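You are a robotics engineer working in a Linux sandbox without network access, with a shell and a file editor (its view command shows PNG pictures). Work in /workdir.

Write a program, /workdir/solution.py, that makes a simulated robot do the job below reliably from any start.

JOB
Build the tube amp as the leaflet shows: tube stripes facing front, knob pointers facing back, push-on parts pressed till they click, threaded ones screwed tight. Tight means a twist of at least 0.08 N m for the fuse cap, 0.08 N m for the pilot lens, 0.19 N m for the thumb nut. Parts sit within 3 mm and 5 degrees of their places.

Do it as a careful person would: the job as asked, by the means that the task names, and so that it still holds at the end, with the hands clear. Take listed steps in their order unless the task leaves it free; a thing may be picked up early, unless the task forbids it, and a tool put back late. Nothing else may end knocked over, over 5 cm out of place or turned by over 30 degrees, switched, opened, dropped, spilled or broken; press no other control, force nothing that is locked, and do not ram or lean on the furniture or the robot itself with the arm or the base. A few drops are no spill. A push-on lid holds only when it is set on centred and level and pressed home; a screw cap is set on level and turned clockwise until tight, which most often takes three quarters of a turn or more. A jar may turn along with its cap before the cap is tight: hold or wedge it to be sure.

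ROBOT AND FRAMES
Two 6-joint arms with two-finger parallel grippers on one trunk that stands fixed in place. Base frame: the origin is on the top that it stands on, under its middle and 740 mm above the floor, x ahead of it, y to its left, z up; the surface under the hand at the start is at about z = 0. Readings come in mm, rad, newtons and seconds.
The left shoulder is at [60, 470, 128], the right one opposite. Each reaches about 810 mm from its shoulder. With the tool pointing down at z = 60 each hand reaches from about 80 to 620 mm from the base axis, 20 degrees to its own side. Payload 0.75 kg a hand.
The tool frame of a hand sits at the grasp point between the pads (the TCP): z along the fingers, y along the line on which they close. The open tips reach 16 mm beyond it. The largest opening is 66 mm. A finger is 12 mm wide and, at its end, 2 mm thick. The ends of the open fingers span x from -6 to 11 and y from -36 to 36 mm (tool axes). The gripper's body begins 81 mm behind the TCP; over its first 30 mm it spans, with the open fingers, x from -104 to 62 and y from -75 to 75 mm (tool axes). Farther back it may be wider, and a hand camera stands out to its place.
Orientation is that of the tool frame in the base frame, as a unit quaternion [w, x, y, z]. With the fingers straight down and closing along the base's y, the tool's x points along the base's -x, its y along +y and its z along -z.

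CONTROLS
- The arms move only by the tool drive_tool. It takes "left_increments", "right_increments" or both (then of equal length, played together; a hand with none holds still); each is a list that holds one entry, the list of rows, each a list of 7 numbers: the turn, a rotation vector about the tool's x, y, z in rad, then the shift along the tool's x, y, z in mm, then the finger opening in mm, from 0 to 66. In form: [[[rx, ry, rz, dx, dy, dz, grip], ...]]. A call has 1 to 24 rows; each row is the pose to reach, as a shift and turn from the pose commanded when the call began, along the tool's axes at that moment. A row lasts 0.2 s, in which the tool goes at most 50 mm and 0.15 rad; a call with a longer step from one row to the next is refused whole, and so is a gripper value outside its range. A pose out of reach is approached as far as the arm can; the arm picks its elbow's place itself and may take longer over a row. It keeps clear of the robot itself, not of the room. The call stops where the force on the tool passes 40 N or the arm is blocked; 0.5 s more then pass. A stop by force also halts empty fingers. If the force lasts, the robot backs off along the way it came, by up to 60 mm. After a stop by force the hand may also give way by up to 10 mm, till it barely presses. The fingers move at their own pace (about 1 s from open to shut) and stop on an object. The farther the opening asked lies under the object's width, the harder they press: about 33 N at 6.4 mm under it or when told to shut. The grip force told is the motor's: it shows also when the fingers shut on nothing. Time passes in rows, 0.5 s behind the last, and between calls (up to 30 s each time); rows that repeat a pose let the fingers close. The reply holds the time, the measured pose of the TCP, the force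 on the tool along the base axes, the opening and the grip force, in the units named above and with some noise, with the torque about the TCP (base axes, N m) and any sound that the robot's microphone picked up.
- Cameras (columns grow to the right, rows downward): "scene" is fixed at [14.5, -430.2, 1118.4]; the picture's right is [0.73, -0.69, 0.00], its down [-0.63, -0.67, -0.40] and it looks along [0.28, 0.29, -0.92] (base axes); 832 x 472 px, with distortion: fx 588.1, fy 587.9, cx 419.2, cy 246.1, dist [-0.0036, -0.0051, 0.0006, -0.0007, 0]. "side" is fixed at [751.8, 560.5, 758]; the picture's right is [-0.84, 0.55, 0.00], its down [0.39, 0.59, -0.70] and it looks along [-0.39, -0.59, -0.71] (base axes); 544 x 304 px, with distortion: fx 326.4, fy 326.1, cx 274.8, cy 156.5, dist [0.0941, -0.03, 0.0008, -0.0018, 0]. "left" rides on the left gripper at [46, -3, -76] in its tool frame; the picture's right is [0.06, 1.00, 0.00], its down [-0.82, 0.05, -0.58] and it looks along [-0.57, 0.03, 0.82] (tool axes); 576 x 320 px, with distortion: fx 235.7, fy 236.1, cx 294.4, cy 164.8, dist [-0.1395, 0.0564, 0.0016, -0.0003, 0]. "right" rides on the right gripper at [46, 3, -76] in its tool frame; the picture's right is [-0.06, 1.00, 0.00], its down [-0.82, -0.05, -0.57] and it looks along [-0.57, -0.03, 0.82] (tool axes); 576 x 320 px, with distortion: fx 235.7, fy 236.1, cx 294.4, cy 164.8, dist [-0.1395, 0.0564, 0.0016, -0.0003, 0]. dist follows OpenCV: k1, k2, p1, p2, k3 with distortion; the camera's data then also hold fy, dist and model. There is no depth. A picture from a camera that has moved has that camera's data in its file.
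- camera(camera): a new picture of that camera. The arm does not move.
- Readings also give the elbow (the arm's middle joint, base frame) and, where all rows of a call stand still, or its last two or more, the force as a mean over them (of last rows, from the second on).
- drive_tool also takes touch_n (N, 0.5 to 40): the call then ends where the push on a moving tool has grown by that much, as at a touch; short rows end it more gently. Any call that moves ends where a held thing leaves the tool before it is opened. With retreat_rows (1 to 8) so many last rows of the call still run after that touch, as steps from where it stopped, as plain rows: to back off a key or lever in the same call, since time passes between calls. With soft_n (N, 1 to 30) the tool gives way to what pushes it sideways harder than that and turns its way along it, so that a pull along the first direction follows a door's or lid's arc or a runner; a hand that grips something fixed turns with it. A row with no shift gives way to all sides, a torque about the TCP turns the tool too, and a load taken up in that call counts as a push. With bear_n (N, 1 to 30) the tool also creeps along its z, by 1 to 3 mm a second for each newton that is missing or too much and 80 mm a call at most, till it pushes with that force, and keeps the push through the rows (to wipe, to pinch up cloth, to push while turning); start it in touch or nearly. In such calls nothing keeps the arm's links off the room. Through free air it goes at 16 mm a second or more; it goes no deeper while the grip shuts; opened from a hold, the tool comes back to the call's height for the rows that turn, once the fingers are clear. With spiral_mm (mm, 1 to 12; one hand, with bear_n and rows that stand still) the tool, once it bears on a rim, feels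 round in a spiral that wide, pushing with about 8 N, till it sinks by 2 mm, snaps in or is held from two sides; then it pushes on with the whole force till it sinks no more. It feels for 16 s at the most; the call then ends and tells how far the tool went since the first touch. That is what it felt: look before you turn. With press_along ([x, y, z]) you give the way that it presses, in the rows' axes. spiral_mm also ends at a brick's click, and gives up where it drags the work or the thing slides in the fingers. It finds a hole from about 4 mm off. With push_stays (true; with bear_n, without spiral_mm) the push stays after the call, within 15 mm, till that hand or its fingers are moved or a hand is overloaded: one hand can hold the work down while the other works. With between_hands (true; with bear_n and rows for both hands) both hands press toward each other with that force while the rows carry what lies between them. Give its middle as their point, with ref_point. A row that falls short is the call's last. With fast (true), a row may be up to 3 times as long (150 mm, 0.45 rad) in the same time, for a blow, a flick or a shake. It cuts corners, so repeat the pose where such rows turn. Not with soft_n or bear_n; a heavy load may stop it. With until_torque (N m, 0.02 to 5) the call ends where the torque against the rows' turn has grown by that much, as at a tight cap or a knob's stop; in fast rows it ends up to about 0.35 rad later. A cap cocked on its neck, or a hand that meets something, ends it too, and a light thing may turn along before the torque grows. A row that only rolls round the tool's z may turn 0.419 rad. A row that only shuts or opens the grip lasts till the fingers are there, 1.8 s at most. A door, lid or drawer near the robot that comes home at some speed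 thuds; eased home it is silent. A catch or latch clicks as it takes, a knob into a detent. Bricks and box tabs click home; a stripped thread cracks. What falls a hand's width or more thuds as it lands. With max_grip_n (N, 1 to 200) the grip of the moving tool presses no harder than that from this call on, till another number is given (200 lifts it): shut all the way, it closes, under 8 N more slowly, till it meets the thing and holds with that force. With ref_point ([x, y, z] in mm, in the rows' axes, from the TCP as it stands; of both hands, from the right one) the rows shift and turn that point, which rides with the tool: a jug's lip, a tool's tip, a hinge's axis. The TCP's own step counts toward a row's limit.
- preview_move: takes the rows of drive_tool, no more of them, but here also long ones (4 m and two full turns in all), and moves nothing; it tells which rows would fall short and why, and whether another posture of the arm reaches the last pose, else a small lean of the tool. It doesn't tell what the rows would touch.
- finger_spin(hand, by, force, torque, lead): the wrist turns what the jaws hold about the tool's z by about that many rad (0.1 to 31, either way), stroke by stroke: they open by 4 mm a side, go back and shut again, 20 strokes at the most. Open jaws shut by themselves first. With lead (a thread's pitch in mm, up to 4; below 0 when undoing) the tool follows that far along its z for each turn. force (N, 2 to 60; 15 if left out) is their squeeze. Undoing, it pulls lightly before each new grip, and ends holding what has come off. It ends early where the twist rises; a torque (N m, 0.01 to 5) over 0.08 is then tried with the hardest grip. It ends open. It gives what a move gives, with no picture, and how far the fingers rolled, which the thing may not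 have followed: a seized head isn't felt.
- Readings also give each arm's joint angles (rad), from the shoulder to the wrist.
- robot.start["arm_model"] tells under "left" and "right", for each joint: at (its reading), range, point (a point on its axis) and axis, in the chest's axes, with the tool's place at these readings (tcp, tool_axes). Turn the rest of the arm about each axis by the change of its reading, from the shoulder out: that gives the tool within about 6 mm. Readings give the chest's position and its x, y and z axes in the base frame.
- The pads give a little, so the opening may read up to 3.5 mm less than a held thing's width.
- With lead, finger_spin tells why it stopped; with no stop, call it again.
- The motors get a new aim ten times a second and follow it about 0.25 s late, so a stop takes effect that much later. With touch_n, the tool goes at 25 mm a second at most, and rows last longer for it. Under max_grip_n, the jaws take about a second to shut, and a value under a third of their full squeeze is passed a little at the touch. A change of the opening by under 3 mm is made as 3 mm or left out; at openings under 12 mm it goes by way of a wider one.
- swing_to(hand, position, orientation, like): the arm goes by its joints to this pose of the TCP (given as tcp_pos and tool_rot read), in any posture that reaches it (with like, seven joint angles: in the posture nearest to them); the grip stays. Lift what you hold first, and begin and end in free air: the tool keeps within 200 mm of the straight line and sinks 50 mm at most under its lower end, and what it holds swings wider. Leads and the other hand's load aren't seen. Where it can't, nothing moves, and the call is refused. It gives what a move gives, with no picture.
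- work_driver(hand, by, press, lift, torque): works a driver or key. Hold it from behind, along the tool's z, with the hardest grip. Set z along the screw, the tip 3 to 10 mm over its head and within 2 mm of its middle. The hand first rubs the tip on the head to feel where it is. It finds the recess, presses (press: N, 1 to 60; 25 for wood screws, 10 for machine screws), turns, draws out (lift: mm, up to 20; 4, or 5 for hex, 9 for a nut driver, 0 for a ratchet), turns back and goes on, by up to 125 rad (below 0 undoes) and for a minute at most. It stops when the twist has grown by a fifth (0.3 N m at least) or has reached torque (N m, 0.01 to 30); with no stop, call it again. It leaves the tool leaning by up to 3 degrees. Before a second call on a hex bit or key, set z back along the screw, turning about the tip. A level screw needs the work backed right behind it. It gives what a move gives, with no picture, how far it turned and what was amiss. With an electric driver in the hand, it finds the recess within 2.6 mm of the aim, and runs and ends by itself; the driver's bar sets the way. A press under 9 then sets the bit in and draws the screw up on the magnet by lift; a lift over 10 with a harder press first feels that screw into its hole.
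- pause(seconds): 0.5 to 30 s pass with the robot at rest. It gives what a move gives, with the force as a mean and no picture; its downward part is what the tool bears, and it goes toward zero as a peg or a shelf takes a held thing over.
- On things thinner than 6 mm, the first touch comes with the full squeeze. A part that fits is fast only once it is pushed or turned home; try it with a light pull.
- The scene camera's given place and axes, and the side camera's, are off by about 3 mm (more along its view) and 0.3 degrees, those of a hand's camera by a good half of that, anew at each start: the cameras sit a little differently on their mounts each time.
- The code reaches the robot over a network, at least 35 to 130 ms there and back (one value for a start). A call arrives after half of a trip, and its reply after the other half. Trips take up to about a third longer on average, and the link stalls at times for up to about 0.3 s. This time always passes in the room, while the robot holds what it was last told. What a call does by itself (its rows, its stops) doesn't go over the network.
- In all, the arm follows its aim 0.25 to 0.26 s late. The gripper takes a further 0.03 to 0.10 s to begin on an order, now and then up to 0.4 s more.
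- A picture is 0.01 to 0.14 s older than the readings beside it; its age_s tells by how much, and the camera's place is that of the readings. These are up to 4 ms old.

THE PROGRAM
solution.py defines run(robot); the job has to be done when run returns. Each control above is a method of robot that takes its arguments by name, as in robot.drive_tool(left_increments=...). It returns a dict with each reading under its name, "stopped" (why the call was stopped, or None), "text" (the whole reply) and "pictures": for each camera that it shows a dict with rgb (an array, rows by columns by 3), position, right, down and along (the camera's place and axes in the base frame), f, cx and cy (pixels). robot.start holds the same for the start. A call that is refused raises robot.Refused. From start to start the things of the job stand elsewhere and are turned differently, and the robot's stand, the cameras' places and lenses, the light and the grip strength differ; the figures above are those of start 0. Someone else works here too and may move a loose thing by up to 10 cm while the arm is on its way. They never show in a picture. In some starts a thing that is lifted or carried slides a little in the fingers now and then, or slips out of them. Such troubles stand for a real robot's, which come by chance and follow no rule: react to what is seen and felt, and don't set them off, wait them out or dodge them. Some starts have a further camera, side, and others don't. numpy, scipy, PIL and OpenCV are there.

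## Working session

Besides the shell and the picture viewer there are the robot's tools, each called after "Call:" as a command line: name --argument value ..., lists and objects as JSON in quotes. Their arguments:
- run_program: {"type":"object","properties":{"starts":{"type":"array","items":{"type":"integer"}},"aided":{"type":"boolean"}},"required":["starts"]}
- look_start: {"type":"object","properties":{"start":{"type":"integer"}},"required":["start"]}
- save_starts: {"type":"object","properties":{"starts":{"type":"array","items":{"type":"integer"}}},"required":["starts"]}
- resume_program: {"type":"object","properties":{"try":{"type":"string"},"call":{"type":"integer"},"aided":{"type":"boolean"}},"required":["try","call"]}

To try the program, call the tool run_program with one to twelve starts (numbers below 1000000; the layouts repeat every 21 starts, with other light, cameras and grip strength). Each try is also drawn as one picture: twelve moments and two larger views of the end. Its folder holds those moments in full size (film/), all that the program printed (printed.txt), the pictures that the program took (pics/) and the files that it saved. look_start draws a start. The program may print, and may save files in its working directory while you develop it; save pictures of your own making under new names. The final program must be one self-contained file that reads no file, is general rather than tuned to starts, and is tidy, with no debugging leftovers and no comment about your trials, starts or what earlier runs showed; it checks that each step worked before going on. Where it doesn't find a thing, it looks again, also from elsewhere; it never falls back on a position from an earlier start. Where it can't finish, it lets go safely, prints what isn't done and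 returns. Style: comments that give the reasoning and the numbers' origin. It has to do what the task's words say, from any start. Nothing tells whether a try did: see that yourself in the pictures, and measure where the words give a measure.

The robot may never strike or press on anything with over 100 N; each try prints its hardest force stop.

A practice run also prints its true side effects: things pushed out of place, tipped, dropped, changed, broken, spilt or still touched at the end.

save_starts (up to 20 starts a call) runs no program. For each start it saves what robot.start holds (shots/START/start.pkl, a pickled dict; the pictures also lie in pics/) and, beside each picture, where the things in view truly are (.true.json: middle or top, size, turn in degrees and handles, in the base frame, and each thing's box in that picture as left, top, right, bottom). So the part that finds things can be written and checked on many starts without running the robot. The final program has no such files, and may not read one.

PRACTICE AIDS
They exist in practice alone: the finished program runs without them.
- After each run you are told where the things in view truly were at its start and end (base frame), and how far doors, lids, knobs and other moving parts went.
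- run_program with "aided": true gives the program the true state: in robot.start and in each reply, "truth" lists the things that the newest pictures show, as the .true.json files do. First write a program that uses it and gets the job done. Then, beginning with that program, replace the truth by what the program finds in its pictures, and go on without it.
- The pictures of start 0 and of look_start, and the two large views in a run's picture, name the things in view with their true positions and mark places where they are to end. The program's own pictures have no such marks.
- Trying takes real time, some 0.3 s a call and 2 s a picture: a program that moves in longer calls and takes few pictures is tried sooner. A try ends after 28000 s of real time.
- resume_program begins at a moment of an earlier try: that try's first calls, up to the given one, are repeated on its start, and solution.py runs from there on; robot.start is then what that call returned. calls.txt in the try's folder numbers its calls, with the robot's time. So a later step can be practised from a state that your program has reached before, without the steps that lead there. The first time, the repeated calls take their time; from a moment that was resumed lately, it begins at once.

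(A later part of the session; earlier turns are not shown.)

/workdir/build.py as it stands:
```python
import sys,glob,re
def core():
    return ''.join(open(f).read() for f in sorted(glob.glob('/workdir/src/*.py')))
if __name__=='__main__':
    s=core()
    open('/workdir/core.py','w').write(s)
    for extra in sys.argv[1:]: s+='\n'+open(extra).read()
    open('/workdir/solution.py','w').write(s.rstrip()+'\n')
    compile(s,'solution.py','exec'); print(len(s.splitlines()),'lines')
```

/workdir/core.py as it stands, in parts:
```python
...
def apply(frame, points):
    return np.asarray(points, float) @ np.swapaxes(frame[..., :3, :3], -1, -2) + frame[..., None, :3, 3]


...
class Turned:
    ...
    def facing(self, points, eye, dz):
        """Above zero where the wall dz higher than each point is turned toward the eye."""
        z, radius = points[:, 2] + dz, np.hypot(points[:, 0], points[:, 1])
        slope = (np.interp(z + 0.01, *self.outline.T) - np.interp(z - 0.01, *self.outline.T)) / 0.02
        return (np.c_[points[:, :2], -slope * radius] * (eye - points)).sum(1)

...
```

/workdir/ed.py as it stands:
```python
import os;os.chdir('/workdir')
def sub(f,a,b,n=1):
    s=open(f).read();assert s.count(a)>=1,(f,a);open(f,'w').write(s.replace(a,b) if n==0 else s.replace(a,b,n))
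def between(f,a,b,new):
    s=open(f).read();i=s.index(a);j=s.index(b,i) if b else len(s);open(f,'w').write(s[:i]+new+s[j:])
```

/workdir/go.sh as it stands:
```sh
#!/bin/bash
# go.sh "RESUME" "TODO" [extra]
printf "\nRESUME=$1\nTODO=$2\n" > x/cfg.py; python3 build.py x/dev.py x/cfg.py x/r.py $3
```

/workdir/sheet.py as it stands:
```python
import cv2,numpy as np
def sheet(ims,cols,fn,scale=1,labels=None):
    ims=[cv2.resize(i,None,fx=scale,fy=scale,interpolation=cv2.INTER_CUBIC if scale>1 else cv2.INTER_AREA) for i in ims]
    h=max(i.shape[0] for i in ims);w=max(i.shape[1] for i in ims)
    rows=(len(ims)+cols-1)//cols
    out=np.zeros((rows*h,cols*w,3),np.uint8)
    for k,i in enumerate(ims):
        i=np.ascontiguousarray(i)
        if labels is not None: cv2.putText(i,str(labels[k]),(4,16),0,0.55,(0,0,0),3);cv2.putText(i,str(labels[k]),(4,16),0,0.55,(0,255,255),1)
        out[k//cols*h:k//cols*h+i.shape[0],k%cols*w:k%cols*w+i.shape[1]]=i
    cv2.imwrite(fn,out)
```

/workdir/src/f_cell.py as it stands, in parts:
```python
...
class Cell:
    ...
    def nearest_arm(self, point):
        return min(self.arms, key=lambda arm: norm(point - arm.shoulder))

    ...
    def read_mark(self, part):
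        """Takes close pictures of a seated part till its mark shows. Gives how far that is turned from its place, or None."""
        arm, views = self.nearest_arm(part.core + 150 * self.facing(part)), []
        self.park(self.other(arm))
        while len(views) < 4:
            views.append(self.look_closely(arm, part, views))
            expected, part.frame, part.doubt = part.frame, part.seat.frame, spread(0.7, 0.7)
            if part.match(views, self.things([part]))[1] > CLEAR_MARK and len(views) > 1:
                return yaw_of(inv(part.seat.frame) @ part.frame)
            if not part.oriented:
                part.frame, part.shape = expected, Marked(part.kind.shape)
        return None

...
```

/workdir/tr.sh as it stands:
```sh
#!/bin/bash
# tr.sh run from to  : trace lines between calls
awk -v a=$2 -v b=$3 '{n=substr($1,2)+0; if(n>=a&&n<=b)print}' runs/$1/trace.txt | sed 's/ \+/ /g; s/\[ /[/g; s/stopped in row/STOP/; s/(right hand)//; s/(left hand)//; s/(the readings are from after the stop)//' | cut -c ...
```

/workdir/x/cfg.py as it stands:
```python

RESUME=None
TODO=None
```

```bash
cd /workdir && cat > /tmp/e.py <<'EOF'
import sys; sys.path.insert(0,'/workdir')
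from ed import *
sub('src/f_cell.py','''        arm, views = self.nearest_arm(part.core + 150 * self.facing(part)), []
''','''        arm, views = self.nearest_arm(apply(part.seat.frame, [(0, -150, 100)])[0]), []  # a stripe shows only from the front
''')
EOF
python3 /tmp/e.py; python3 build.py; cat fake.py | head -40; time python3 fake.py 119 2>&1 | tail -15
```

```text
2257 lines
# kinematic dry run of the whole job on surveyed layouts: catches crashes, reach and route failures
import sys,time,pickle,traceback,core
from core import *
import sv2
class Fake:
    class Refused(Exception): pass
    def __init__(s,n,c):
        s.start=pickle.load(open(f'shots/{n}/start.pkl','rb'));s.n=0;s.pics=0;s.rows=0;s.r=dict(s.start);s.cmd={};s.strokes=0
    def sync(s,a):
        q=s.cmd[a.side]+SAG;q=q-np.clip(q-s.q[a.side],-FRICTION,FRICTION);s.q[a.side]=q;T=joint_frames(a.shoulder,q)[-1]
        s.r[a.side+'_tcp_pos']=place_of(T);x=Rotation.from_matrix(T[:3,:3]).as_quat();s.r[a.side+'_tool_rot']=[x[3],*x[:3]]
    def drive_tool(s,**k):
        s.n+=1;h='left' if 'left_increments' in k else 'right';a=s.job.cell.arms[h=='right'];R=np.array(k[h+'_increments'][0]);s.rows+=len(R);assert 1<=len(R)<=24
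        P=np.concatenate([[np.eye(4)],pose(R[:,3:6],rotation(R[:,:3]))]);d=twist_between(P[:-1],P[1:]);assert norm(d[:,:3],axis=1).max()<=.15 and norm(d[:,3:],axis=1).max()<=50
        s.cmd[h]=solve_joints(a.shoulder,joint_frames(a.shoulder,s.cmd[h])[-1]@P[-1]);assert np.isfinite(s.cmd[h]).all()
        fr=[f.name for f in traceback.extract_stack()];s.r['stopped']=None;s.r['text']=''
        if 'stroke' in fr and 'until_torque' in k:
            s.strokes+=1
            if s.strokes>4: s.r["stopped"]="torque";s.cmd[h]=s.q[h]
        if 'press_on_top' in fr and 'press' in fr: s.r['text']='heard: snap'
        elif 'press' in fr: pass
        elif not(k.get('until_torque') and s.r['stopped']): s.sync(a)
        s.r[h+'_width']=R[-1,6] if R[-1,6]>0 else s.kind.width-1
        return dict(s.r)
    def pause(s,seconds): return dict(s.r)
    def camera(s,camera):
        s.pics+=1;p=dict(s.start['pictures'][camera])
        if camera!='scene':
            a=s.job.cell.arms[camera=='right'];T=joint_frames(a.shoulder,s.q[camera])[-1]@a.nominal_mount;p.update(position=place_of(T),right=T[:3,0],down=T[:3,1],along=T[:3,2])
        return dict(pictures={camera:p},text="")
def fake(n):
    c,_,c.parts=sv2.load(f'035_start{n}',False);n%=21;[setattr(p,'seat',None) or setattr(p,'shape',p.kind.shape) for p in c.parts];r=Fake(n,c);j=Job(r);r.job=j;e=j.cell;e.unseen=[];e.parts=c.parts
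    for a,b in zip(e.arms,c.arms): a.errors=b.errors;a.doubt=a.doubt*1e-4
    for a,b in zip((e.chassis,*e.boards,e.leaflet),(c.chassis,*c.boards,c.leaflet)): a.frame=b.frame;a.doubt=spread(.1,.3)
    r.cmd={a.side:a.command for a in e.arms};r.q={a.side:a.joints for a in e.arms};return j,r
core.fit=lambda view,shape,prior,cov,solids=():Fit(prior,np.eye(6),100,.9)
core.seek=lambda kind,views,places,weights,solids,sockets,guesses,random:[(.7,g) for g in guesses]
def fm(p,views,solids):
    if not p.__dict__.get('spun'): p.spun=True;p.frame=p.frame@turn(Z,np.random.uniform(0,7))
    p.shape=Marked(p.kind.shape);return .7
119
   68s calls 697 rows 5658 pics 177
real	1m8.645s
user	1m8.245s
sys	0m0.501s
```

```bash
cd /workdir && ./go.sh None None && df -h . | tail -1 && du -sh runs
```

```text
2403 lines
/dev/vda        252G  2.9G   79G   4% /
1.2G	runs
```

Call:
run_program --starts '[172,168,169,170,171,173,174,177]' --aided true

```text
start 172: the program ran to its end; ended at 2836 s after 1281 calls; force stops 0; side effects: none; picture: runs/039_start172/film.png
truly, at the start (base frame, mm): amp chassis middle [304.0, -70.0, 90.0], turned -85.0 degrees; tube guard middle [343.0, -455.0, 24.0], turned 1.0 degrees; small tube middle [233.0, 313.0, 38.0], turned -92.0 degrees; tube shield middle [361.0, 307.0, 39.0], turned -92.0 degrees; small tube middle [231.0, 251.0, 38.0], turned -92.0 degrees; tube shield middle [376.0, 247.0, 23.0], turned 32.0 degrees; small tube middle [228.0, 189.0, 38.0], turned -92.0 degrees; tube shield middle [356.0, 183.0, 39.0], turned -92.0 degrees; power tube middle [295.0, 248.0, 56.0], turned -67.0 degrees; power tube middle [292.0, 186.0, 56.0], turned -127.0 degrees; rectifier tube middle [306.0, 463.0, 15.0],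 turned 103.0 degrees; filter capacitor middle [415.0, 327.0, 22.0], turned 141.0 degrees; filter capacitor middle [421.0, 212.0, 46.0], turned -92.0 degrees; amp knob middle [246.0, -329.0, 17.0], turned -139.0 degrees; amp knob middle [306.0, -327.0, 17.0], turned -59.0 degrees; amp knob middle [366.0, -326.0, 17.0], turned -19.0 degrees
truly, at the end (base frame, mm): amp chassis middle [304.0, -70.0, 90.0], turned -85.0 degrees; tube guard middle [303.0, -71.0, 164.0], turned 95.0 degrees; small tube middle [243.0, -64.0, 86.0], turned -104.0 degrees; tube shield middle [234.0, 28.0, 87.0], turned 32.0 degrees; small tube middle [234.0, 28.0, 86.0], turned -77.0 degrees; tube shield middle [243.0, -64.0, 87.0], turned 130.0 degrees; small tube middle [239.0, -18.0, 86.0], turned -173.0 degrees; tube shield middle [239.0, -18.0, 87.0], turned -71.0 degrees; power tube middle [304.0, -70.0, 103.0], turned -86.0 degrees; power tube middle [299.0, -12.0, 103.0], turned -82.0 degrees; rectifier tube middle [310.0, -128.0, 99.0], turned -86.0 degrees; filter capacitor middle [375.0, -34.0, 94.0], turned 79.0 degrees; filter capacitor middle [381.0, -92.0, 94.0], turned -162.0 degrees; amp knob middle [236.0, -111.0, 68.0], turned -84.0 degrees; amp knob middle [239.0, -149.0, 68.0], turned -87.0 degrees; amp knob middle [243.0, -188.0, 68.0], turned -84.0 degrees
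[629] Trouble: the shield does not show under the hand.
[678] Trouble: the shield does not show under the hand.
[694] Trouble: the shield does not show under the hand.
[712] Trouble: the shield does not show under the hand.
['18@1278'] 20 cpu 292 wall 3139

start 168: the program ran to its end; ended at 2641 s after 1263 calls; force stops 0; side effects: none; picture: runs/039_start168/film.png
truly, at the start (base frame, mm): amp chassis middle [307.0, -47.0, 90.0], turned 5.0 degrees; tube guard middle [351.0, -458.0, 24.0], turned -1.0 degrees; small tube middle [244.0, 307.0, 38.0], turned -90.0 degrees; tube shield middle [435.0, 213.0, 23.0], turned -47.0 degrees; small tube middle [244.0, 245.0, 38.0], turned -90.0 degrees; tube shield middle [427.0, 325.0, 23.0], turned 166.0 degrees; small tube middle [244.0, 183.0, 38.0], turned -90.0 degrees; tube shield middle [372.0, 183.0, 39.0], turned -90.0 degrees; power tube middle [308.0, 245.0, 56.0], turned -65.0 degrees; power tube middle [308.0, 183.0, 56.0], turned -125.0 degrees; rectifier tube middle [308.0, 307.0, 52.0], turned -75.0 degrees; filter capacitor middle [398.0, 279.0, 22.0], turned 79.0 degrees; filter capacitor middle [432.0, 157.0, 22.0], turned 144.0 degrees; amp knob middle [257.0, -329.0, 17.0], turned -141.0 degrees; amp knob middle [317.0, -330.0, 17.0], turned -61.0 degrees; amp knob middle [377.0, -330.0, 17.0], turned -21.0 degrees
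truly, at the end (base frame, mm): amp chassis middle [307.0, -47.0, 90.0], turned 5.0 degrees; tube guard middle [306.0, -47.0, 164.0], turned -175.0 degrees; small tube middle [209.0, -117.0, 86.0], turned -133.0 degrees; tube shield middle [255.0, -112.0, 87.0], turned 94.0 degrees; small tube middle [301.0, -108.0, 86.0], turned -95.0 degrees; tube shield middle [301.0, -108.0, 87.0], turned 99.0 degrees; small tube middle [255.0, -112.0, 86.0], turned -42.0 degrees; tube shield middle [209.0, -116.0, 87.0], turned 3.0 degrees; power tube middle [307.0, -47.0, 103.0], turned 7.0 degrees; power tube middle [249.0, -52.0, 103.0], turned 5.0 degrees; rectifier tube middle [365.0, -42.0, 99.0], turned 3.0 degrees; filter capacitor middle [329.0, 29.0, 94.0], turned 56.0 degrees; filter capacitor middle [272.0, 24.0, 94.0], turned 132.0 degrees; amp knob middle [425.0, -109.0, 68.0], turned 6.0 degrees; amp knob middle [386.0, -112.0, 68.0], turned 6.0 degrees; amp knob middle [347.0, -116.0, 68.0], turned 6.0 degrees
[183] Trouble: a fuse cap is not where it seemed to be.
['18@1261'] 20 cpu 237 wall 3250

start 169: the program ran to its end; ended at 2410 s after 1084 calls; force stops 0; side effects: none; picture: runs/039_start169/film.png
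truly, at the start (base frame, mm): amp chassis middle [283.0, -89.0, 90.0], turned -175.0 degrees; tube guard middle [340.0, -455.0, 24.0], turned 0.0 degrees; small tube middle [236.0, 312.0, 38.0], turned -94.0 degrees; tube shield middle [455.0, 329.0, 23.0], turned -160.0 degrees; small tube middle [232.0, 250.0, 38.0], turned -94.0 degrees; tube shield middle [466.0, 276.0, 22.0], turned 0.0 degrees; small tube middle [228.0, 188.0, 38.0], turned -94.0 degrees; tube shield middle [447.0, 196.0, 23.0], turned 55.0 degrees; power tube middle [296.0, 246.0, 56.0], turned -69.0 degrees; power tube middle [292.0, 184.0, 56.0], turned -129.0 degrees; rectifier tube middle [300.0, 308.0, 52.0], turned -79.0 degrees; filter capacitor middle [387.0, 148.0, 22.0], turned 15.0 degrees; filter capacitor middle [362.0, 360.0, 19.0], turned -110.0 degrees; amp knob middle [259.0, -314.0, 17.0], turned -156.0 degrees; amp knob middle [305.0, -327.0, 17.0], turned -60.0 degrees; amp knob middle [354.0, -328.0, 17.0], turned 33.0 degrees
truly, at the end (base frame, mm): amp chassis middle [283.0, -89.0, 90.0], turned -175.0 degrees; tube guard middle [284.0, -89.0, 164.0], turned -175.0 degrees; small tube middle [290.0, -28.0, 86.0], turned -173.0 degrees; tube shield middle [381.0, -20.0, 87.0], turned 112.0 degrees; small tube middle [336.0, -24.0, 86.0], turned 118.0 degrees; tube shield middle [290.0, -28.0, 87.0], turned 165.0 degrees; small tube middle [381.0, -20.0, 86.0], turned -83.0 degrees; tube shield middle [335.0, -24.0, 87.0], turned 79.0 degrees; power tube middle [341.0, -84.0, 103.0], turned -175.0 degrees; power tube middle [283.0, -89.0, 103.0], turned -174.0 degrees; rectifier tube middle [225.0, -94.0, 99.0], turned -175.0 degrees; filter capacitor middle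 [318.0, -160.0, 94.0], turned 130.0 degrees; filter capacitor middle [260.0, -165.0, 94.0], turned -89.0 degrees; amp knob middle [243.0, -20.0, 68.0], turned -173.0 degrees; amp knob middle [204.0, -23.0, 68.0], turned -175.0 degrees; amp knob middle [165.0, -27.0, 68.0], turned -176.0 degrees
['18@1082'] 20 cpu 208 wall 2809

start 170: the program ran to its end; ended at 2915 s after 1310 calls; force stops 0; side effects: none; picture: runs/039_start170/film.png
truly, at the start (base frame, mm): amp chassis middle [325.0, -75.0, 90.0], turned -90.0 degrees; tube guard middle [340.0, -455.0, 24.0], turned 0.0 degrees; small tube middle [244.0, 307.0, 38.0], turned -90.0 degrees; tube shield middle [418.0, 159.0, 23.0], turned -138.0 degrees; small tube middle [244.0, 245.0, 38.0], turned -90.0 degrees; tube shield middle [352.0, 297.0, 23.0], turned -177.0 degrees; small tube middle [244.0, 183.0, 38.0], turned -90.0 degrees; tube shield middle [352.0, 151.0, 23.0], turned -123.0 degrees; power tube middle [308.0, 245.0, 56.0], turned -65.0 degrees; power tube middle [242.0, 126.0, 15.0], turned 91.0 degrees; rectifier tube middle [308.0, 307.0, 52.0], turned -75.0 degrees; filter capacitor middle [428.0, 249.0, 22.0], turned -120.0 degrees; filter capacitor middle [429.0, 324.0, 22.0], turned -155.0 degrees; amp knob middle [247.0, -314.0, 17.0], turned -143.0 degrees; amp knob middle [305.0, -327.0, 17.0], turned -60.0 degrees; amp knob middle [365.0, -327.0, 17.0], turned -20.0 degrees
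truly, at the end (base frame, mm): amp chassis middle [325.0, -75.0, 90.0], turned -90.0 degrees; tube guard middle [324.0, -75.0, 164.0], turned 90.0 degrees; small tube middle [265.0, -17.0, 86.0], turned 92.0 degrees; tube shield middle [265.0, -17.0, 87.0], turned -35.0 degrees; small tube middle [265.0, -63.0, 86.0], turned 150.0 degrees; tube shield middle [265.0, -63.0, 87.0], turned 136.0 degrees; small tube middle [265.0, 29.0, 86.0], turned -137.0 degrees; tube shield middle [265.0, 29.0, 87.0], turned 106.0 degrees; power tube middle [325.0, -17.0, 103.0], turned -89.0 degrees; power tube middle [325.0, -75.0, 103.0], turned -90.0 degrees; rectifier tube middle [325.0, -133.0, 99.0], turned -89.0 degrees; filter capacitor middle [399.0, -104.0, 94.0], turned 139.0 degrees; filter capacitor middle [399.0, -46.0, 94.0], turned 76.0 degrees; amp knob middle [253.0, -187.0, 68.0], turned -89.0 degrees; amp knob middle [253.0, -148.0, 68.0], turned -91.0 degrees; amp knob middle [253.0, -109.0, 68.0], turned -91.0 degrees
[762] Trouble: the capacitor has not gone home.
['18@1309'] 20 cpu 286 wall 3304

start 171: the program ran to its end; ended at 4075 s after 1788 calls; force stops 2, the hardest at 49 N; side effects: amp thumb nut0 on the floor; picture: runs/039_start171/film.png
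truly, at the start (base frame, mm): amp chassis middle [268.0, -109.0, 90.0], turned 165.0 degrees; tube guard middle [340.0, -455.0, 24.0], turned 0.0 degrees; small tube middle [244.0, 307.0, 38.0], turned -90.0 degrees; tube shield middle [372.0, 307.0, 39.0], turned -90.0 degrees; small tube middle [244.0, 245.0, 38.0], turned -90.0 degrees; tube shield middle [415.0, 338.0, 23.0], turned -179.0 degrees; small tube middle [244.0, 183.0, 38.0], turned -90.0 degrees; tube shield middle [372.0, 183.0, 39.0], turned -90.0 degrees; power tube middle [308.0, 245.0, 56.0], turned -65.0 degrees; power tube middle [308.0, 183.0, 56.0], turned -125.0 degrees; rectifier tube middle [308.0, 307.0, 52.0], turned -75.0 degrees; filter capacitor middle [424.0, 237.0, 22.0], turned 85.0 degrees; filter capacitor middle [456.0, 186.0, 22.0], turned -78.0 degrees; amp knob middle [264.0, -338.0, 17.0], turned 3.0 degrees; amp knob middle [305.0, -327.0, 17.0], turned -60.0 degrees; amp knob middle [352.0, -339.0, 17.0], turned 170.0 degrees
truly, at the end (base frame, mm): amp chassis middle [268.0, -109.0, 90.0], turned 165.0 degrees; tube guard middle [267.0, -108.0, 164.0], turned -15.0 degrees; small tube middle [295.0, -55.0, 86.0], turned -142.0 degrees; tube shield middle [340.0, -66.0, 87.0], turned 114.0 degrees; small tube middle [340.0, -66.0, 86.0], turned -176.0 degrees; tube shield middle [295.0, -55.0, 87.0], turned 102.0 degrees; small tube middle [384.0, -78.0, 86.0], turned -176.0 degrees; tube shield middle [384.0, -78.0, 87.0], turned 122.0 degrees; power tube middle [324.0, -124.0, 103.0], turned 164.0 degrees; power tube middle [268.0, -109.0, 103.0], turned 167.0 degrees; rectifier tube middle [212.0, -94.0, 99.0], turned 164.0 degrees; filter capacitor middle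 [221.0, -173.0, 94.0], turned -83.0 degrees; filter capacitor middle [277.0, -188.0, 94.0], turned -16.0 degrees; amp knob middle [179.0, -11.0, 68.0], turned 166.0 degrees; amp knob middle [216.0, -21.0, 68.0], turned 164.0 degrees; amp knob middle [254.0, -31.0, 68.0], turned 165.0 degrees
[416] Trouble: a knob is not where it seemed to be.
[797] Trouble: the fingers missed the capacitor.
[865] Trouble: the left arm was stopped: a pose is out of reach.
[1126] Trouble: the fingers missed the thumb nut.
[1366] Trouble: no thumb nut is to be seen.
[1455] Trouble: no thumb nut is to be seen.
[1537] Trouble: no thumb nut is to be seen.
[1615] Trouble: no thumb nut is to be seen.
[1702] Trouble: no thumb nut is to be seen.
[1785] Trouble: the right arm finds no place to look from.
[1788] Trouble: the right arm finds no place to look from.
[1788] GAVE UP seat 18
['17@1366'] 19 cpu 422 wall 4261

start 173: the program ran to its end; ended at 2579 s after 1215 calls; force stops 0; side effects: none; picture: runs/039_start173/film.png
truly, at the start (base frame, mm): amp chassis middle [300.0, -33.0, 90.0], turned -15.0 degrees; tube guard middle [330.0, -447.0, 24.0], turned -2.0 degrees; small tube middle [244.0, 307.0, 38.0], turned -90.0 degrees; tube shield middle [432.0, 234.0, 23.0], turned 95.0 degrees; small tube middle [244.0, 245.0, 38.0], turned -90.0 degrees; tube shield middle [372.0, 245.0, 39.0], turned -90.0 degrees; small tube middle [244.0, 183.0, 38.0], turned -90.0 degrees; tube shield middle [372.0, 183.0, 39.0], turned -90.0 degrees; power tube middle [308.0, 245.0, 56.0], turned -65.0 degrees; power tube middle [308.0, 183.0, 56.0], turned -125.0 degrees; rectifier tube middle [308.0, 307.0, 52.0], turned -75.0 degrees; filter capacitor middle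 [425.0, 415.0, 14.0], turned -85.0 degrees; filter capacitor middle [486.0, 190.0, 19.0], turned 55.0 degrees; amp knob middle [240.0, -316.0, 17.0], turned -142.0 degrees; amp knob middle [300.0, -318.0, 17.0], turned -62.0 degrees; amp knob middle [360.0, -320.0, 17.0], turned -22.0 degrees
truly, at the end (base frame, mm): amp chassis middle [299.0, -33.0, 90.0], turned -15.0 degrees; tube guard middle [299.0, -32.0, 164.0], turned 165.0 degrees; small tube middle [272.0, -88.0, 86.0], turned 179.0 degrees; tube shield middle [183.0, -64.0, 87.0], turned -165.0 degrees; small tube middle [228.0, -76.0, 86.0], turned 44.0 degrees; tube shield middle [228.0, -76.0, 87.0], turned 2.0 degrees; small tube middle [183.0, -64.0, 86.0], turned -137.0 degrees; tube shield middle [272.0, -88.0, 87.0], turned 16.0 degrees; power tube middle [243.0, -18.0, 103.0], turned -16.0 degrees; power tube middle [299.0, -33.0, 103.0], turned -16.0 degrees; rectifier tube middle [355.0, -48.0, 99.0], turned -15.0 degrees; filter capacitor middle [291.0, 46.0, 94.0], turned 110.0 degrees; filter capacitor middle [347.0, 31.0, 94.0], turned 142.0 degrees; amp knob middle [314.0, -112.0, 68.0], turned -15.0 degrees; amp knob middle [389.0, -132.0, 68.0], turned -14.0 degrees; amp knob middle [351.0, -122.0, 68.0], turned -15.0 degrees
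[862] Trouble: the right arm was stopped: stopped in row 4 (right hand): the held thing left the tool; the commanded pose is now the measured one.
['18@1213'] 20 cpu 234 wall 3077

start 174: the program ran to its end; ended at 2663 s after 1229 calls; force stops 1, the hardest at 48 N; side effects: none; picture: runs/039_start174/film.png
truly, at the start (base frame, mm): amp chassis middle [325.0, -75.0, 90.0], turned -90.0 degrees; tube guard middle [340.0, -455.0, 24.0], turned 0.0 degrees; small tube middle [244.0, 307.0, 38.0], turned -90.0 degrees; tube shield middle [416.0, 342.0, 23.0], turned 180.0 degrees; small tube middle [244.0, 245.0, 38.0], turned -90.0 degrees; tube shield middle [390.0, 125.0, 15.0], turned -90.0 degrees; small tube middle [244.0, 183.0, 38.0], turned -90.0 degrees; tube shield middle [421.0, 212.0, 23.0], turned 82.0 degrees; power tube middle [308.0, 245.0, 56.0], turned -65.0 degrees; power tube middle [308.0, 183.0, 56.0], turned -125.0 degrees; rectifier tube middle [308.0, 307.0, 52.0], turned -75.0 degrees; filter capacitor middle [470.0, 169.0, 22.0], turned 29.0 degrees; filter capacitor middle [455.0, 270.0, 22.0], turned 17.0 degrees; amp knob middle [245.0, -327.0, 17.0], turned -140.0 degrees; amp knob middle [305.0, -327.0, 17.0], turned -60.0 degrees; amp knob middle [365.0, -327.0, 17.0], turned -20.0 degrees
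truly, at the end (base frame, mm): amp chassis middle [325.0, -75.0, 90.0], turned -90.0 degrees; tube guard middle [326.0, -76.0, 164.0], turned -90.0 degrees; small tube middle [265.0, -63.0, 86.0], turned -157.0 degrees; tube shield middle [265.0, 29.0, 87.0], turned -168.0 degrees; small tube middle [265.0, 29.0, 86.0], turned -98.0 degrees; tube shield middle [265.0, -63.0, 87.0], turned -118.0 degrees; small tube middle [265.0, -17.0, 86.0], turned -62.0 degrees; tube shield middle [265.0, -17.0, 87.0], turned -156.0 degrees; power tube middle [325.0, -17.0, 103.0], turned -91.0 degrees; power tube middle [325.0, -75.0, 103.0], turned -91.0 degrees; rectifier tube middle [325.0, -133.0, 99.0], turned -92.0 degrees; filter capacitor middle [399.0, -104.0, 94.0], turned 100.0 degrees; filter capacitor middle [399.0, -46.0, 94.0], turned 96.0 degrees; amp knob middle [253.0, -109.0, 68.0], turned -91.0 degrees; amp knob middle [253.0, -148.0, 68.0], turned -92.0 degrees; amp knob middle [253.0, -187.0, 68.0], turned -90.0 degrees
['18@1227'] 20 cpu 243 wall 3097

start 177: the program ran to its end; ended at 2658 s after 1294 calls; force stops 2, the hardest at 42 N; side effects: none; picture: runs/039_start177/film.png
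truly, at the start (base frame, mm): amp chassis middle [320.0, -44.0, 90.0], turned -169.0 degrees; tube guard middle [340.0, -455.0, 24.0], turned 0.0 degrees; small tube middle [231.0, 309.0, 38.0], turned -87.0 degrees; tube shield middle [376.0, 325.0, 23.0], turned 129.0 degrees; small tube middle [234.0, 247.0, 38.0], turned -87.0 degrees; tube shield middle [359.0, 199.0, 23.0], turned 9.0 degrees; small tube middle [237.0, 185.0, 38.0], turned -87.0 degrees; tube shield middle [436.0, 165.0, 23.0], turned -96.0 degrees; power tube middle [298.0, 250.0, 56.0], turned -62.0 degrees; power tube middle [301.0, 188.0, 56.0], turned -122.0 degrees; rectifier tube middle [294.0, 312.0, 52.0], turned -72.0 degrees; filter capacitor middle [438.0, 341.0, 22.0], turned 146.0 degrees; filter capacitor middle [429.0, 272.0, 22.0], turned 82.0 degrees; amp knob middle [250.0, -318.0, 17.0], turned -69.0 degrees; amp knob middle [305.0, -327.0, 17.0], turned -60.0 degrees; amp knob middle [365.0, -327.0, 17.0], turned -20.0 degrees
truly, at the end (base frame, mm): amp chassis middle [320.0, -44.0, 90.0], turned -169.0 degrees; tube guard middle [320.0, -43.0, 164.0], turned -169.0 degrees; small tube middle [365.0, 27.0, 86.0], turned 42.0 degrees; tube shield middle [365.0, 27.0, 87.0], turned 100.0 degrees; small tube middle [320.0, 18.0, 86.0], turned -69.0 degrees; tube shield middle [320.0, 18.0, 87.0], turned 128.0 degrees; small tube middle [410.0, 36.0, 86.0], turned 179.0 degrees; tube shield middle [410.0, 36.0, 87.0], turned 120.0 degrees; power tube middle [320.0, -44.0, 103.0], turned -169.0 degrees; power tube middle [376.0, -32.0, 103.0], turned -170.0 degrees; rectifier tube middle [263.0, -55.0, 99.0], turned -170.0 degrees; filter capacitor middle [362.0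, -110.0, 94.0], turned 114.0 degrees; filter capacitor middle [305.0, -122.0, 94.0], turned 46.0 degrees; amp knob middle [272.0, 21.0, 68.0], turned -171.0 degrees; amp knob middle [196.0, 5.0, 68.0], turned -168.0 degrees; amp knob middle [234.0, 13.0, 68.0], turned -170.0 degrees
['18@1292'] 20 cpu 223 wall 3106
```

```bash
cd /workdir && ./tr.sh 039_start171 1095 1135 230
```

```text
[1095] look r 
[1095] SIGHT True 1.00 moved [0.1 -0.7 -0. 0.6 0. 1.5] 
[1096] r lower>settle 2 t2398 p[-101.4 0.1 198.8] w25.3 F[9.6 10.9 4.1] Tz-0.01/0.00 
[1097] r lower>move_to 6 t2400 p[-101. 0.5 198. ] w25.3 F[9.1 10.2 10.8] Tz-0.00/-0.01 
[1098] r lower>sink 10 t2402 p[-100.7 0.7 197.9] w25.3 F[5.8 5.6 21.7] Tz-0.05/0.05 
[1099] r sink>feel_for_hole 2 {'bear_n': 8, 'spiral_mm': 3, 'press_along': [0.01, 0.0, 1.0]} t2419 p[-102.2 -0.8 196.5] w25.3 F[-2.4 -10.6 2.8] Tz-0.01/0.03 the right tool went since the first touch: [1.5, 1.0, -1.6]
[1100] r set_in>relax 1 t2420 p[-95.7 -3.5 195.6] w25.3 F[-8.7 -10. -5.6] Tz-0.02/0.03 
[1101] r set_in>move_to 2 t2421 p[-95.5 -4.6 199.3] w25.3 F[-9.9 -11. -6.3] Tz0.03/-0.01 
[1102] r lower>settle 2 t2422 p[-96.8 -3.4 193. ] w25.3 F[9.8 14.9 3.8] Tz0.02/-0.03 
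[1103] r lower>settle 2 t2423 p[-104.1 2.8 198.8] w25.3 F[6.9 7.9 -1.2] Tz-0.01/0.02 
[1104] r lower>settle 2 t2424 p[-101.5 1.7 200.8] w25.3 F[11.1 11.7 4.4] Tz-0.01/0.00 
[1105] look r 
[1105] SIGHT True 0.66 moved [-4.2 15.8 -0.4 -3.8 -1.8 -4.5] 
[1106] r lower>settle 2 t2426 p[-101.3 0.5 201.1] w25.3 F[8.7 9.8 4.3] Tz0.03/-0.04 
[1107] r lower>settle 2 t2427 p[-99.2 -0.5 196.8] w25.3 F[4.2 2.9 7.5] Tz0.00/-0.01 
[1108] r lower>settle 2 t2428 p[-100.9 0.3 197.1] w25.3 F[-7.1 -7.4 -5.2] Tz-0.01/0.02 
[1109] r lower>move_to 6 t2430 p[-101.8 0.1 196.4] w25.3 F[7.5 9.3 17.8] Tz0.01/-0.02 
[1110] r lower>sink 6 t2431 p[-101.6 0.2 196.3] w25.3 F[7.2 6.2 20.8] Tz0.01/0.00 
[1111] r sink>feel_for_hole 2 {'bear_n': 8, 'spiral_mm': 4, 'press_along': [0.0, 0.0, 1.0]} t2445 p[-108.3 -1.1 184.3] w24.6 F[-3.5 -3.8 -2.6] Tz0.05/-0.03 the right tool went since the first touch: [6.8, -0.9, -11.9] | STOP 2 : i
[1112] r lower>sink 4 t2446 p[-106.3 -0.4 183.9] w24.6 F[15.1 11.9 7.3] Tz-0.06/0.05 
[1112] SET_IN rel[-5.7 -0.8 1. ] tilt0.8 yaw-50
[1113] r screw_in>stroke 20 {'until_torque': 0.21} t2451 p[-104.6 2.4 184.2] w24.6 F[8.5 7.3 0.5] Tz-0.00/0.00 
[1114] r screw_in>stroke 20 {'until_torque': 0.21} t2455 p[-103.9 -2.6 184.2] w24.6 F[-7. -7. -3.7] Tz0.00/0.01 
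[1115] r screw_in>stroke 9 {'until_torque': 0.21} t2458 p[-105.3 -1.9 184.1] w24.6 F[-9.5 -10.5 -5.9] Tz-0.00/0.02 
[1116] r stroke>relax 1 t2459 p[-105.8 -1.9 184.2] w24.6 F[3.1 3.8 0. ] Tz-0.01/-0.01 
[1116] STROKE False rel[-4.2 -4.4 1.3] tilt1.0 yaw-10
[1117] r open_and_rise>set_fingers 1 t2460 p[-106.2 -2.8 184.4] w35.6 F[4.4 4.3 -0.1] Tz-0.00/-0.01 heard: thud
[1118] r open_and_rise>move_to 4 t2461 p[-106.4 -3.5 215.8] w35.6 F[-7.2 -8.9 -5.9] Tz-0.02/0.03 
[1118] PLAN_STROKE right cost 0.5 tilt 0 stroke 4.9
[1119] r grip>travel 20 t2466 p[-102.9 -1.7 216.1] w35.6 F[4.7 5.9 -0.1] Tz0.01/-0.01 heard: thud
[1120] r grip>travel 19 t2471 p[-101.3 -0.6 215.2] w35.6 F[10.1 12.6 5.8] Tz0.00/-0.02 
[1121] look r 
[1121] SIGHT True 0.56 moved [6.4 4.5 0.1 6.6 8.7 0.7] rel[3.9 0.4 1.2] tilt0.2 yaw-10 
[1122] r grip>move_to 1 t2472 p[-97.8 0.9 206.1] w35.6 F[10.5 12.6 4.7] Tz0.03/-0.04 
[1123] r grip>move_to 3 t2473 p[-97.1 -0.2 191.1] w35.6 F[10.4 10.9 4.3] Tz-0.03/0.01 
[1124] r grip>set_fingers 1 t2474 p[-96.5 1. 191.3] w5.3 F[6.9 6.2 0.4] Tz0.03/-0.06 
[1125] r open_and_rise>set_fingers 1 t2476 p[-96.4 0.5 191.3] w35.2 F[6.7 7.7 3.1] Tz0.00/-0.02 
[1126] r open_and_rise>move_to 4 t2477 p[-95.6 0.6 211.6] w35.2 F[-6.3 -7.9 -6.7] Tz-0.02/0.04 
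[1126] FILL TROUBLE the fingers missed the thumb nut
[1126] PRINT Trouble: the fingers missed the thumb nut.
[1127] r park>travel 20 t2482 p[-110.6 410.4 310.2] w35.2 F[6.8 -0.8 5.4] Tz-0.07/0.08 
[1128] r park>travel 6 t2484 p[-46.1 454.8 306.8] w35.2 F[6.7 -2.2 6.2] Tz-0.01/0.03 
[1130] r look_from_best>travel 20 t2490 p[-93.9 16.5 215. ] w35.2 F[-2.6 -4.7 -0.6] Tz0.02/0.00 
[1131] look r 
[1132] r look_from_best>travel 20 t2495 p[-111.5 5.2 220.4] w35.2 F[-11.5 -8.8 -6.6] Tz0.03/-0.10 
[1133] r look_from_best>travel 6 t2497 p[-119.9 6.6 212.9] w35.2 F[-12.5 -8.8 -6.4] Tz0.07/-0.17 
[1134] look r tracked
[1134] MATCH v2 0.27 1.00
[1134] EXAMINE thumb nut v2 [47, 0, 100]
[1135] r look_from_best>travel 20 t2502 p[-104.5 15. 237.8] w35.2 F[11.1 7. 3.9] Tz0.00/0.16 
```

```bash
cd /workdir && ./tr.sh 039_start171 1072 1096 230; grep -n "^\[1111\]" runs/039_start171/trace.txt | cut -c1-700; cat lv.py; cat cv.py
```

```text
[1072] r set_in>travel 20 t2340 p[-105.4 -0.3 225.2] w25.3 F[9.5 10.1 5.8] Tz0.06/-0.07 
[1073] r set_in>travel 2 t2341 p[-105.8 -0.4 208.3] w25.3 F[11.7 11.5 5.8] Tz-0.04/0.02 
[1074] look r 
[1074] SIGHT True 0.92 moved [0.5 -1.4 0. 1.9 -0.6 1.2] 
[1075] r lower>settle 2 t2343 p[-100.9 0.8 203.6] w25.3 F[10.9 12. 5.2] Tz-0.01/0.00 
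[1076] look r 
[1076] SIGHT True 0.92 moved [0.5 -1. 0. 1.1 -0.2 1.3] 
[1077] r lower>settle 2 t2344 p[-101.2 1.5 204.3] w25.3 F[-8.5 -9. -6.9] Tz0.01/0.00 
[1078] r lower>move_to 8 t2346 p[-100.6 -0.1 199.6] w25.3 F[3.4 4. 11.6] Tz-0.05/0.03 
[1079] r lower>sink 4 t2348 p[-100.7 -0.2 199.7] w25.3 F[-6.9 -6.9 5.4] Tz0.01/0.01 
[1080] r sink>feel_for_hole 2 {'bear_n': 8, 'spiral_mm': 2, 'press_along': [0.02, 0.01, 1.0]} t2365 p[-100.3 1.9 198.8] w25.3 F[2.6 3.6 6.9] Tz-0.02/0.04 the right tool went since the first touch: [-1.2, -1.8, -0.8]
[1081] r set_in>relax 1 t2366 p[-100. 2.5 198.8] w25.3 F[2.3 3.1 4.1] Tz-0.03/0.04 
[1082] r set_in>move_to 2 t2367 p[-99.2 4.9 205. ] w25.3 F[-8.8 -10.1 -6.6] Tz-0.04/0.05 
[1083] r lower>settle 2 t2368 p[-101. 0.9 201.5] w25.3 F[-9.4 -10. -6.5] Tz-0.02/0.03 
[1084] look r 
[1084] SIGHT True 0.96 moved [-0.3 0.4 0. 0.6 -0.1 2.3] 
[1085] r lower>settle 2 t2369 p[-103.3 0.9 199.3] w25.3 F[9.2 12.4 4.7] Tz0.03/-0.04 
[1086] r lower>settle 2 t2370 p[-100.3 -0.3 199.6] w25.3 F[10.3 11.9 3.3] Tz0.01/-0.02 
[1087] r lower>settle 2 t2371 p[-100.8 1.2 201.3] w25.3 F[3.1 5.1 -1.7] Tz0.03/-0.01 
[1088] r lower>move_to 7 t2374 p[-100.7 0.7 198.5] w25.3 F[10.6 10.8 7.1] Tz0.01/-0.02 
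[1089] r lower>sink 6 t2375 p[-100.9 0.4 198.7] w25.3 F[-8.5 -9.1 3.9] Tz-0.04/0.06 
[1090] r sink>feel_for_hole 2 {'bear_n': 8, 'spiral_mm': 2, 'press_along': [0.02, 0.0, 1.0]} t2392 p[-100. 3.7 198.4] w25.3 F[1.8 1.4 20.1] Tz0.05/-0.06 the right tool went since the first touch: [-1.7, -3.0, -0.5]
[1091] r set_in>relax 1 t2393 p[-100.3 3.1 198.4] w25.3 F[1.2 0.2 11.2] Tz-0.02/0.01 
[1092] r set_in>move_to 2 t2394 p[-100. 2.7 198.4] w25.3 F[-9.6 -11.3 -5.5] Tz-0.01/0.02 
[1093] r lower>settle 2 t2395 p[-101.1 -0. 198.1] w25.3 F[-7.7 -9.6 -1.7] Tz0.02/-0.02 
[1094] r lower>settle 2 t2396 p[-100.5 -0.3 199.7] w25.3 F[-4.6 -3.8 -6.7] Tz0.06/-0.04 
[1095] look r 
[1095] SIGHT True 1.00 moved [0.1 -0.7 -0. 0.6 0. 1.5] 
[1096] r lower>settle 2 t2398 p[-101.4 0.1 198.8] w25.3 F[9.6 10.9 4.1] Tz-0.01/0.00 
1493:[1111]     r sink>feel_for_hole 2 {'bear_n': 8, 'spiral_mm': 4, 'press_along': [0.0, 0.0, 1.0]} t2445 p[-108.3   -1.1  184.3] w24.6 F[-3.5 -3.8 -2.6] Tz0.05/-0.03 the right tool went since the first touch: [6.8, -0.9, -11.9] | stopped in row 2 (right hand): it sank and bears again, or is held from two sides
# lv.py run call [call...] : pictures of looks with the model drawn in
import sys,json,pickle,os
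from dv import *
from sheet import sheet
from PIL import Image
def looks(run):
    d=pickle.load(open(f'runs/{run}/log.pkl','rb'));fs=[f for f in sorted(glob.glob(f'runs/{run}/pics/*.json'),key=lambda f:int(os.path.basename(f).split('_')[0])) if ('left' in f or 'right' in f) and '/000_' not in f and 'true' not in f]
    assert len(fs)>=len(d['log']),(len(fs),len(d['log']))
    for l,f in zip(d['log'],fs[len(fs)-len(d["log"]):]): l['file']=f
    return {l['call']:l for l in d['log']}
def view_of(l):
    pic=json.load(open(l['file']));pic['rgb']=np.array(Image.open(l['file'][:-4]+'png').convert('RGB'));v=View(pic,l['side']);a=l['arms'][l['side']=='right']
    v.frame=l['frame'];v.doubt=l['vdoubt'];v.rgb=pic['rgb'];v.block_fingers(inv(l['frame'])@l['tool'],l['width']);return v
def parts_of(l):
    out=[]
    for d in l['parts']:
        p=Part(KINDS[d['kind']],d['frame']);p.doubt=d['doubt'];p.hold=d['hold'];p.seat=d['seat'];out.append(p)
        if d['marked']: p.shape=Marked(p.kind.shape)
    return out
def draw(l,k=2,half=None,over=True):
    v=view_of(l);im=canvas(v,k);P=parts_of(l)
    if over:
        for p in P:
            if norm(p.core-v.eye)<330: e,_=p.shape.marks(apply(inv(p.frame),[v.eye])[0]);mark(im,v,apply(p.frame,e[:,:3]),(0,255,0),k,r=0 if k<3 else 1)
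        f=l['stands'][0][0];mark(im,v,apply(f,CHASSIS.edges[:,:3]),(0,255,255),k,r=0)
    if half: im=crop(im,v,l['tool'][:3,3]+10*l['tool'][:3,2] if not isinstance(half,tuple) else half[1],half if not isinstance(half,tuple) else half[0],k)
    return im
if __name__=='__main__':
    L=looks(sys.argv[1]);half=int(sys.argv[2]);cs=[int(a) for a in sys.argv[3:]];k=3 if half and half<70 else 2 if half else 1
    sheet([draw(L[c],k if half else 2,half) for c in cs],min(len(cs),4 if half else 2),'v/a.png',1 if half else .7,[str(c) for c in cs])
# cv.py run half x y z calls... : crops round a point, each raw and with overlay
from lv import *
def crops(run,half,p,cs,k=4):
    L=looks(run);ims=[];names=[]
    cs=[c for c in L if cs[0]<=c<=cs[1]] if len(cs)==2 else cs
    nxt={c:min([d for d in L if d>cs[-1]] or [cs[-1]]) for c in cs}
    for c in cs:
        l=dict(L[c]);l['parts']=L[nxt[c]]['parts'];ims.append(draw(l,k,(half,np.array(p,float)),over=False));names.append(f'{run[9:]} {c}')
    return ims,names
if __name__=='__main__':
    ims=[];names=[]
    for a in sys.argv[2:]:
        run,p,cs=a.split(':');i,n=crops(run,int(sys.argv[1]),eval(p),eval(cs));ims+=i;names+=n
    sheet(ims,min(len(ims),5),'v/a.png',1,names)
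```

```bash
cd /workdir && ./tr.sh 039_start171 1055 1073 230; python3 lv.py 039_start171 60 1074 1076 1084 1095 1105 1121
```

```text
[1055] r lower>sink 3 t2303 p[-1. 0.5 168. ] w45.1 F[2.7 6. 13.5] Tz-0.00/-0.01 
[1055] SET_IN rel[0.4 -0.3 -0.3] tilt0.2 yaw-180
[1056] r open_and_rise>set_fingers 1 t2304 p[-1.9 1.9 166.2] w56.1 F[2.6 3.3 5. ] Tz0.07/-0.08 
[1057] r open_and_rise>move_to 5 t2306 p[-2.4 2.3 192.1] w56.1 F[0. 1.5 -6.3] Tz-0.01/0.03 
[1058] look r tracked
[1058] SIGHT True 0.81 moved [-0. 0. -0.1 -0.2 0.2 -1.1] rel[0.3 -0.2 -1. ] tilt0.0 yaw-180 TRUE-est [-0.5 0.7 1. ] tilt 0/0 yaw -0
[1058] CHECK_SEATED -1.0 rel[0.3 -0.2 -1. ] tilt0.0 yaw-180 TRUE-est [-0.5 0.7 1. ] tilt 0/0 yaw -0
[1058] SEAT 17 thumb nut
[1059] r look_from_best>travel 17 t2312 p[-100.9 370.5 64.4] w56.1 F[9.4 1.1 0.7] Tz0.02/-0.10 
[1060] look r 
[1061] r look_from_best>travel 20 t2317 p[-115. 389.6 54.9] w56.1 F[-7.1 2.1 -1.1] Tz-0.04/0.04 
[1062] r look_from_best>travel 4 t2318 p[-120.8 394.4 44.5] w56.1 F[-8. 3.1 -0.1] Tz-0.04/0.04 
[1063] look r 
[1063] MATCH v2 0.88 1.00
[1063] EXAMINE thumb nut v2 [132, 9, 100]
[1063] INSPECT thumb nut@[279. -511. 10.] ax[-7. -24. 97.] 
[1063] PLAN thumb nut right cost 0.7 tilt 14/0 at [0. -0. 13.5] to seat stroke 5.6
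[1064] r grip>travel 20 t2324 p[-117.3 387.1 70.9] w35.2 F[9.5 -3.1 0.4] Tz-0.04/0.09 
[1065] r grip>travel 20 t2329 p[-112.9 384.4 52.6] w35.2 F[9.8 -2.7 -0.8] Tz0.02/0.03 
[1066] r grip>travel 5 t2330 p[-111.5 384.3 48.3] w35.2 F[8.1 -3.1 -1. ] Tz-0.01/0.06 
[1067] look r 
[1067] SIGHT True 0.84 moved [2.6 1.9 0.6 -0.8 1. -0.3] 
[1068] r grip>move_to 1 t2332 p[-109.6 383.4 39.4] w35.2 F[1.6 0. 5.8] Tz-0.02/0.08 
[1069] r grip>move_to 4 t2333 p[-109.4 384.5 22.2] w35.2 F[1.9 -0.3 5.6] Tz-0.01/0.07 
[1070] r grip>set_fingers 1 t2334 p[-109.3 384.1 21.7] w25.3 F[2.1 -1.3 9.5] Tz-0.00/0.07 
[1071] r pick>move_to 4 t2336 p[-108.7 383.4 41.5] w25.3 F[0.5 0.6 -9. ] Tz0.01/-0.08 
[1072] r set_in>travel 20 t2340 p[-105.4 -0.3 225.2] w25.3 F[9.5 10.1 5.8] Tz0.06/-0.07 
[1073] r set_in>travel 2 t2341 p[-105.8 -0.4 208.3] w25.3 F[11.7 11.5 5.8] Tz-0.04/0.02 
```

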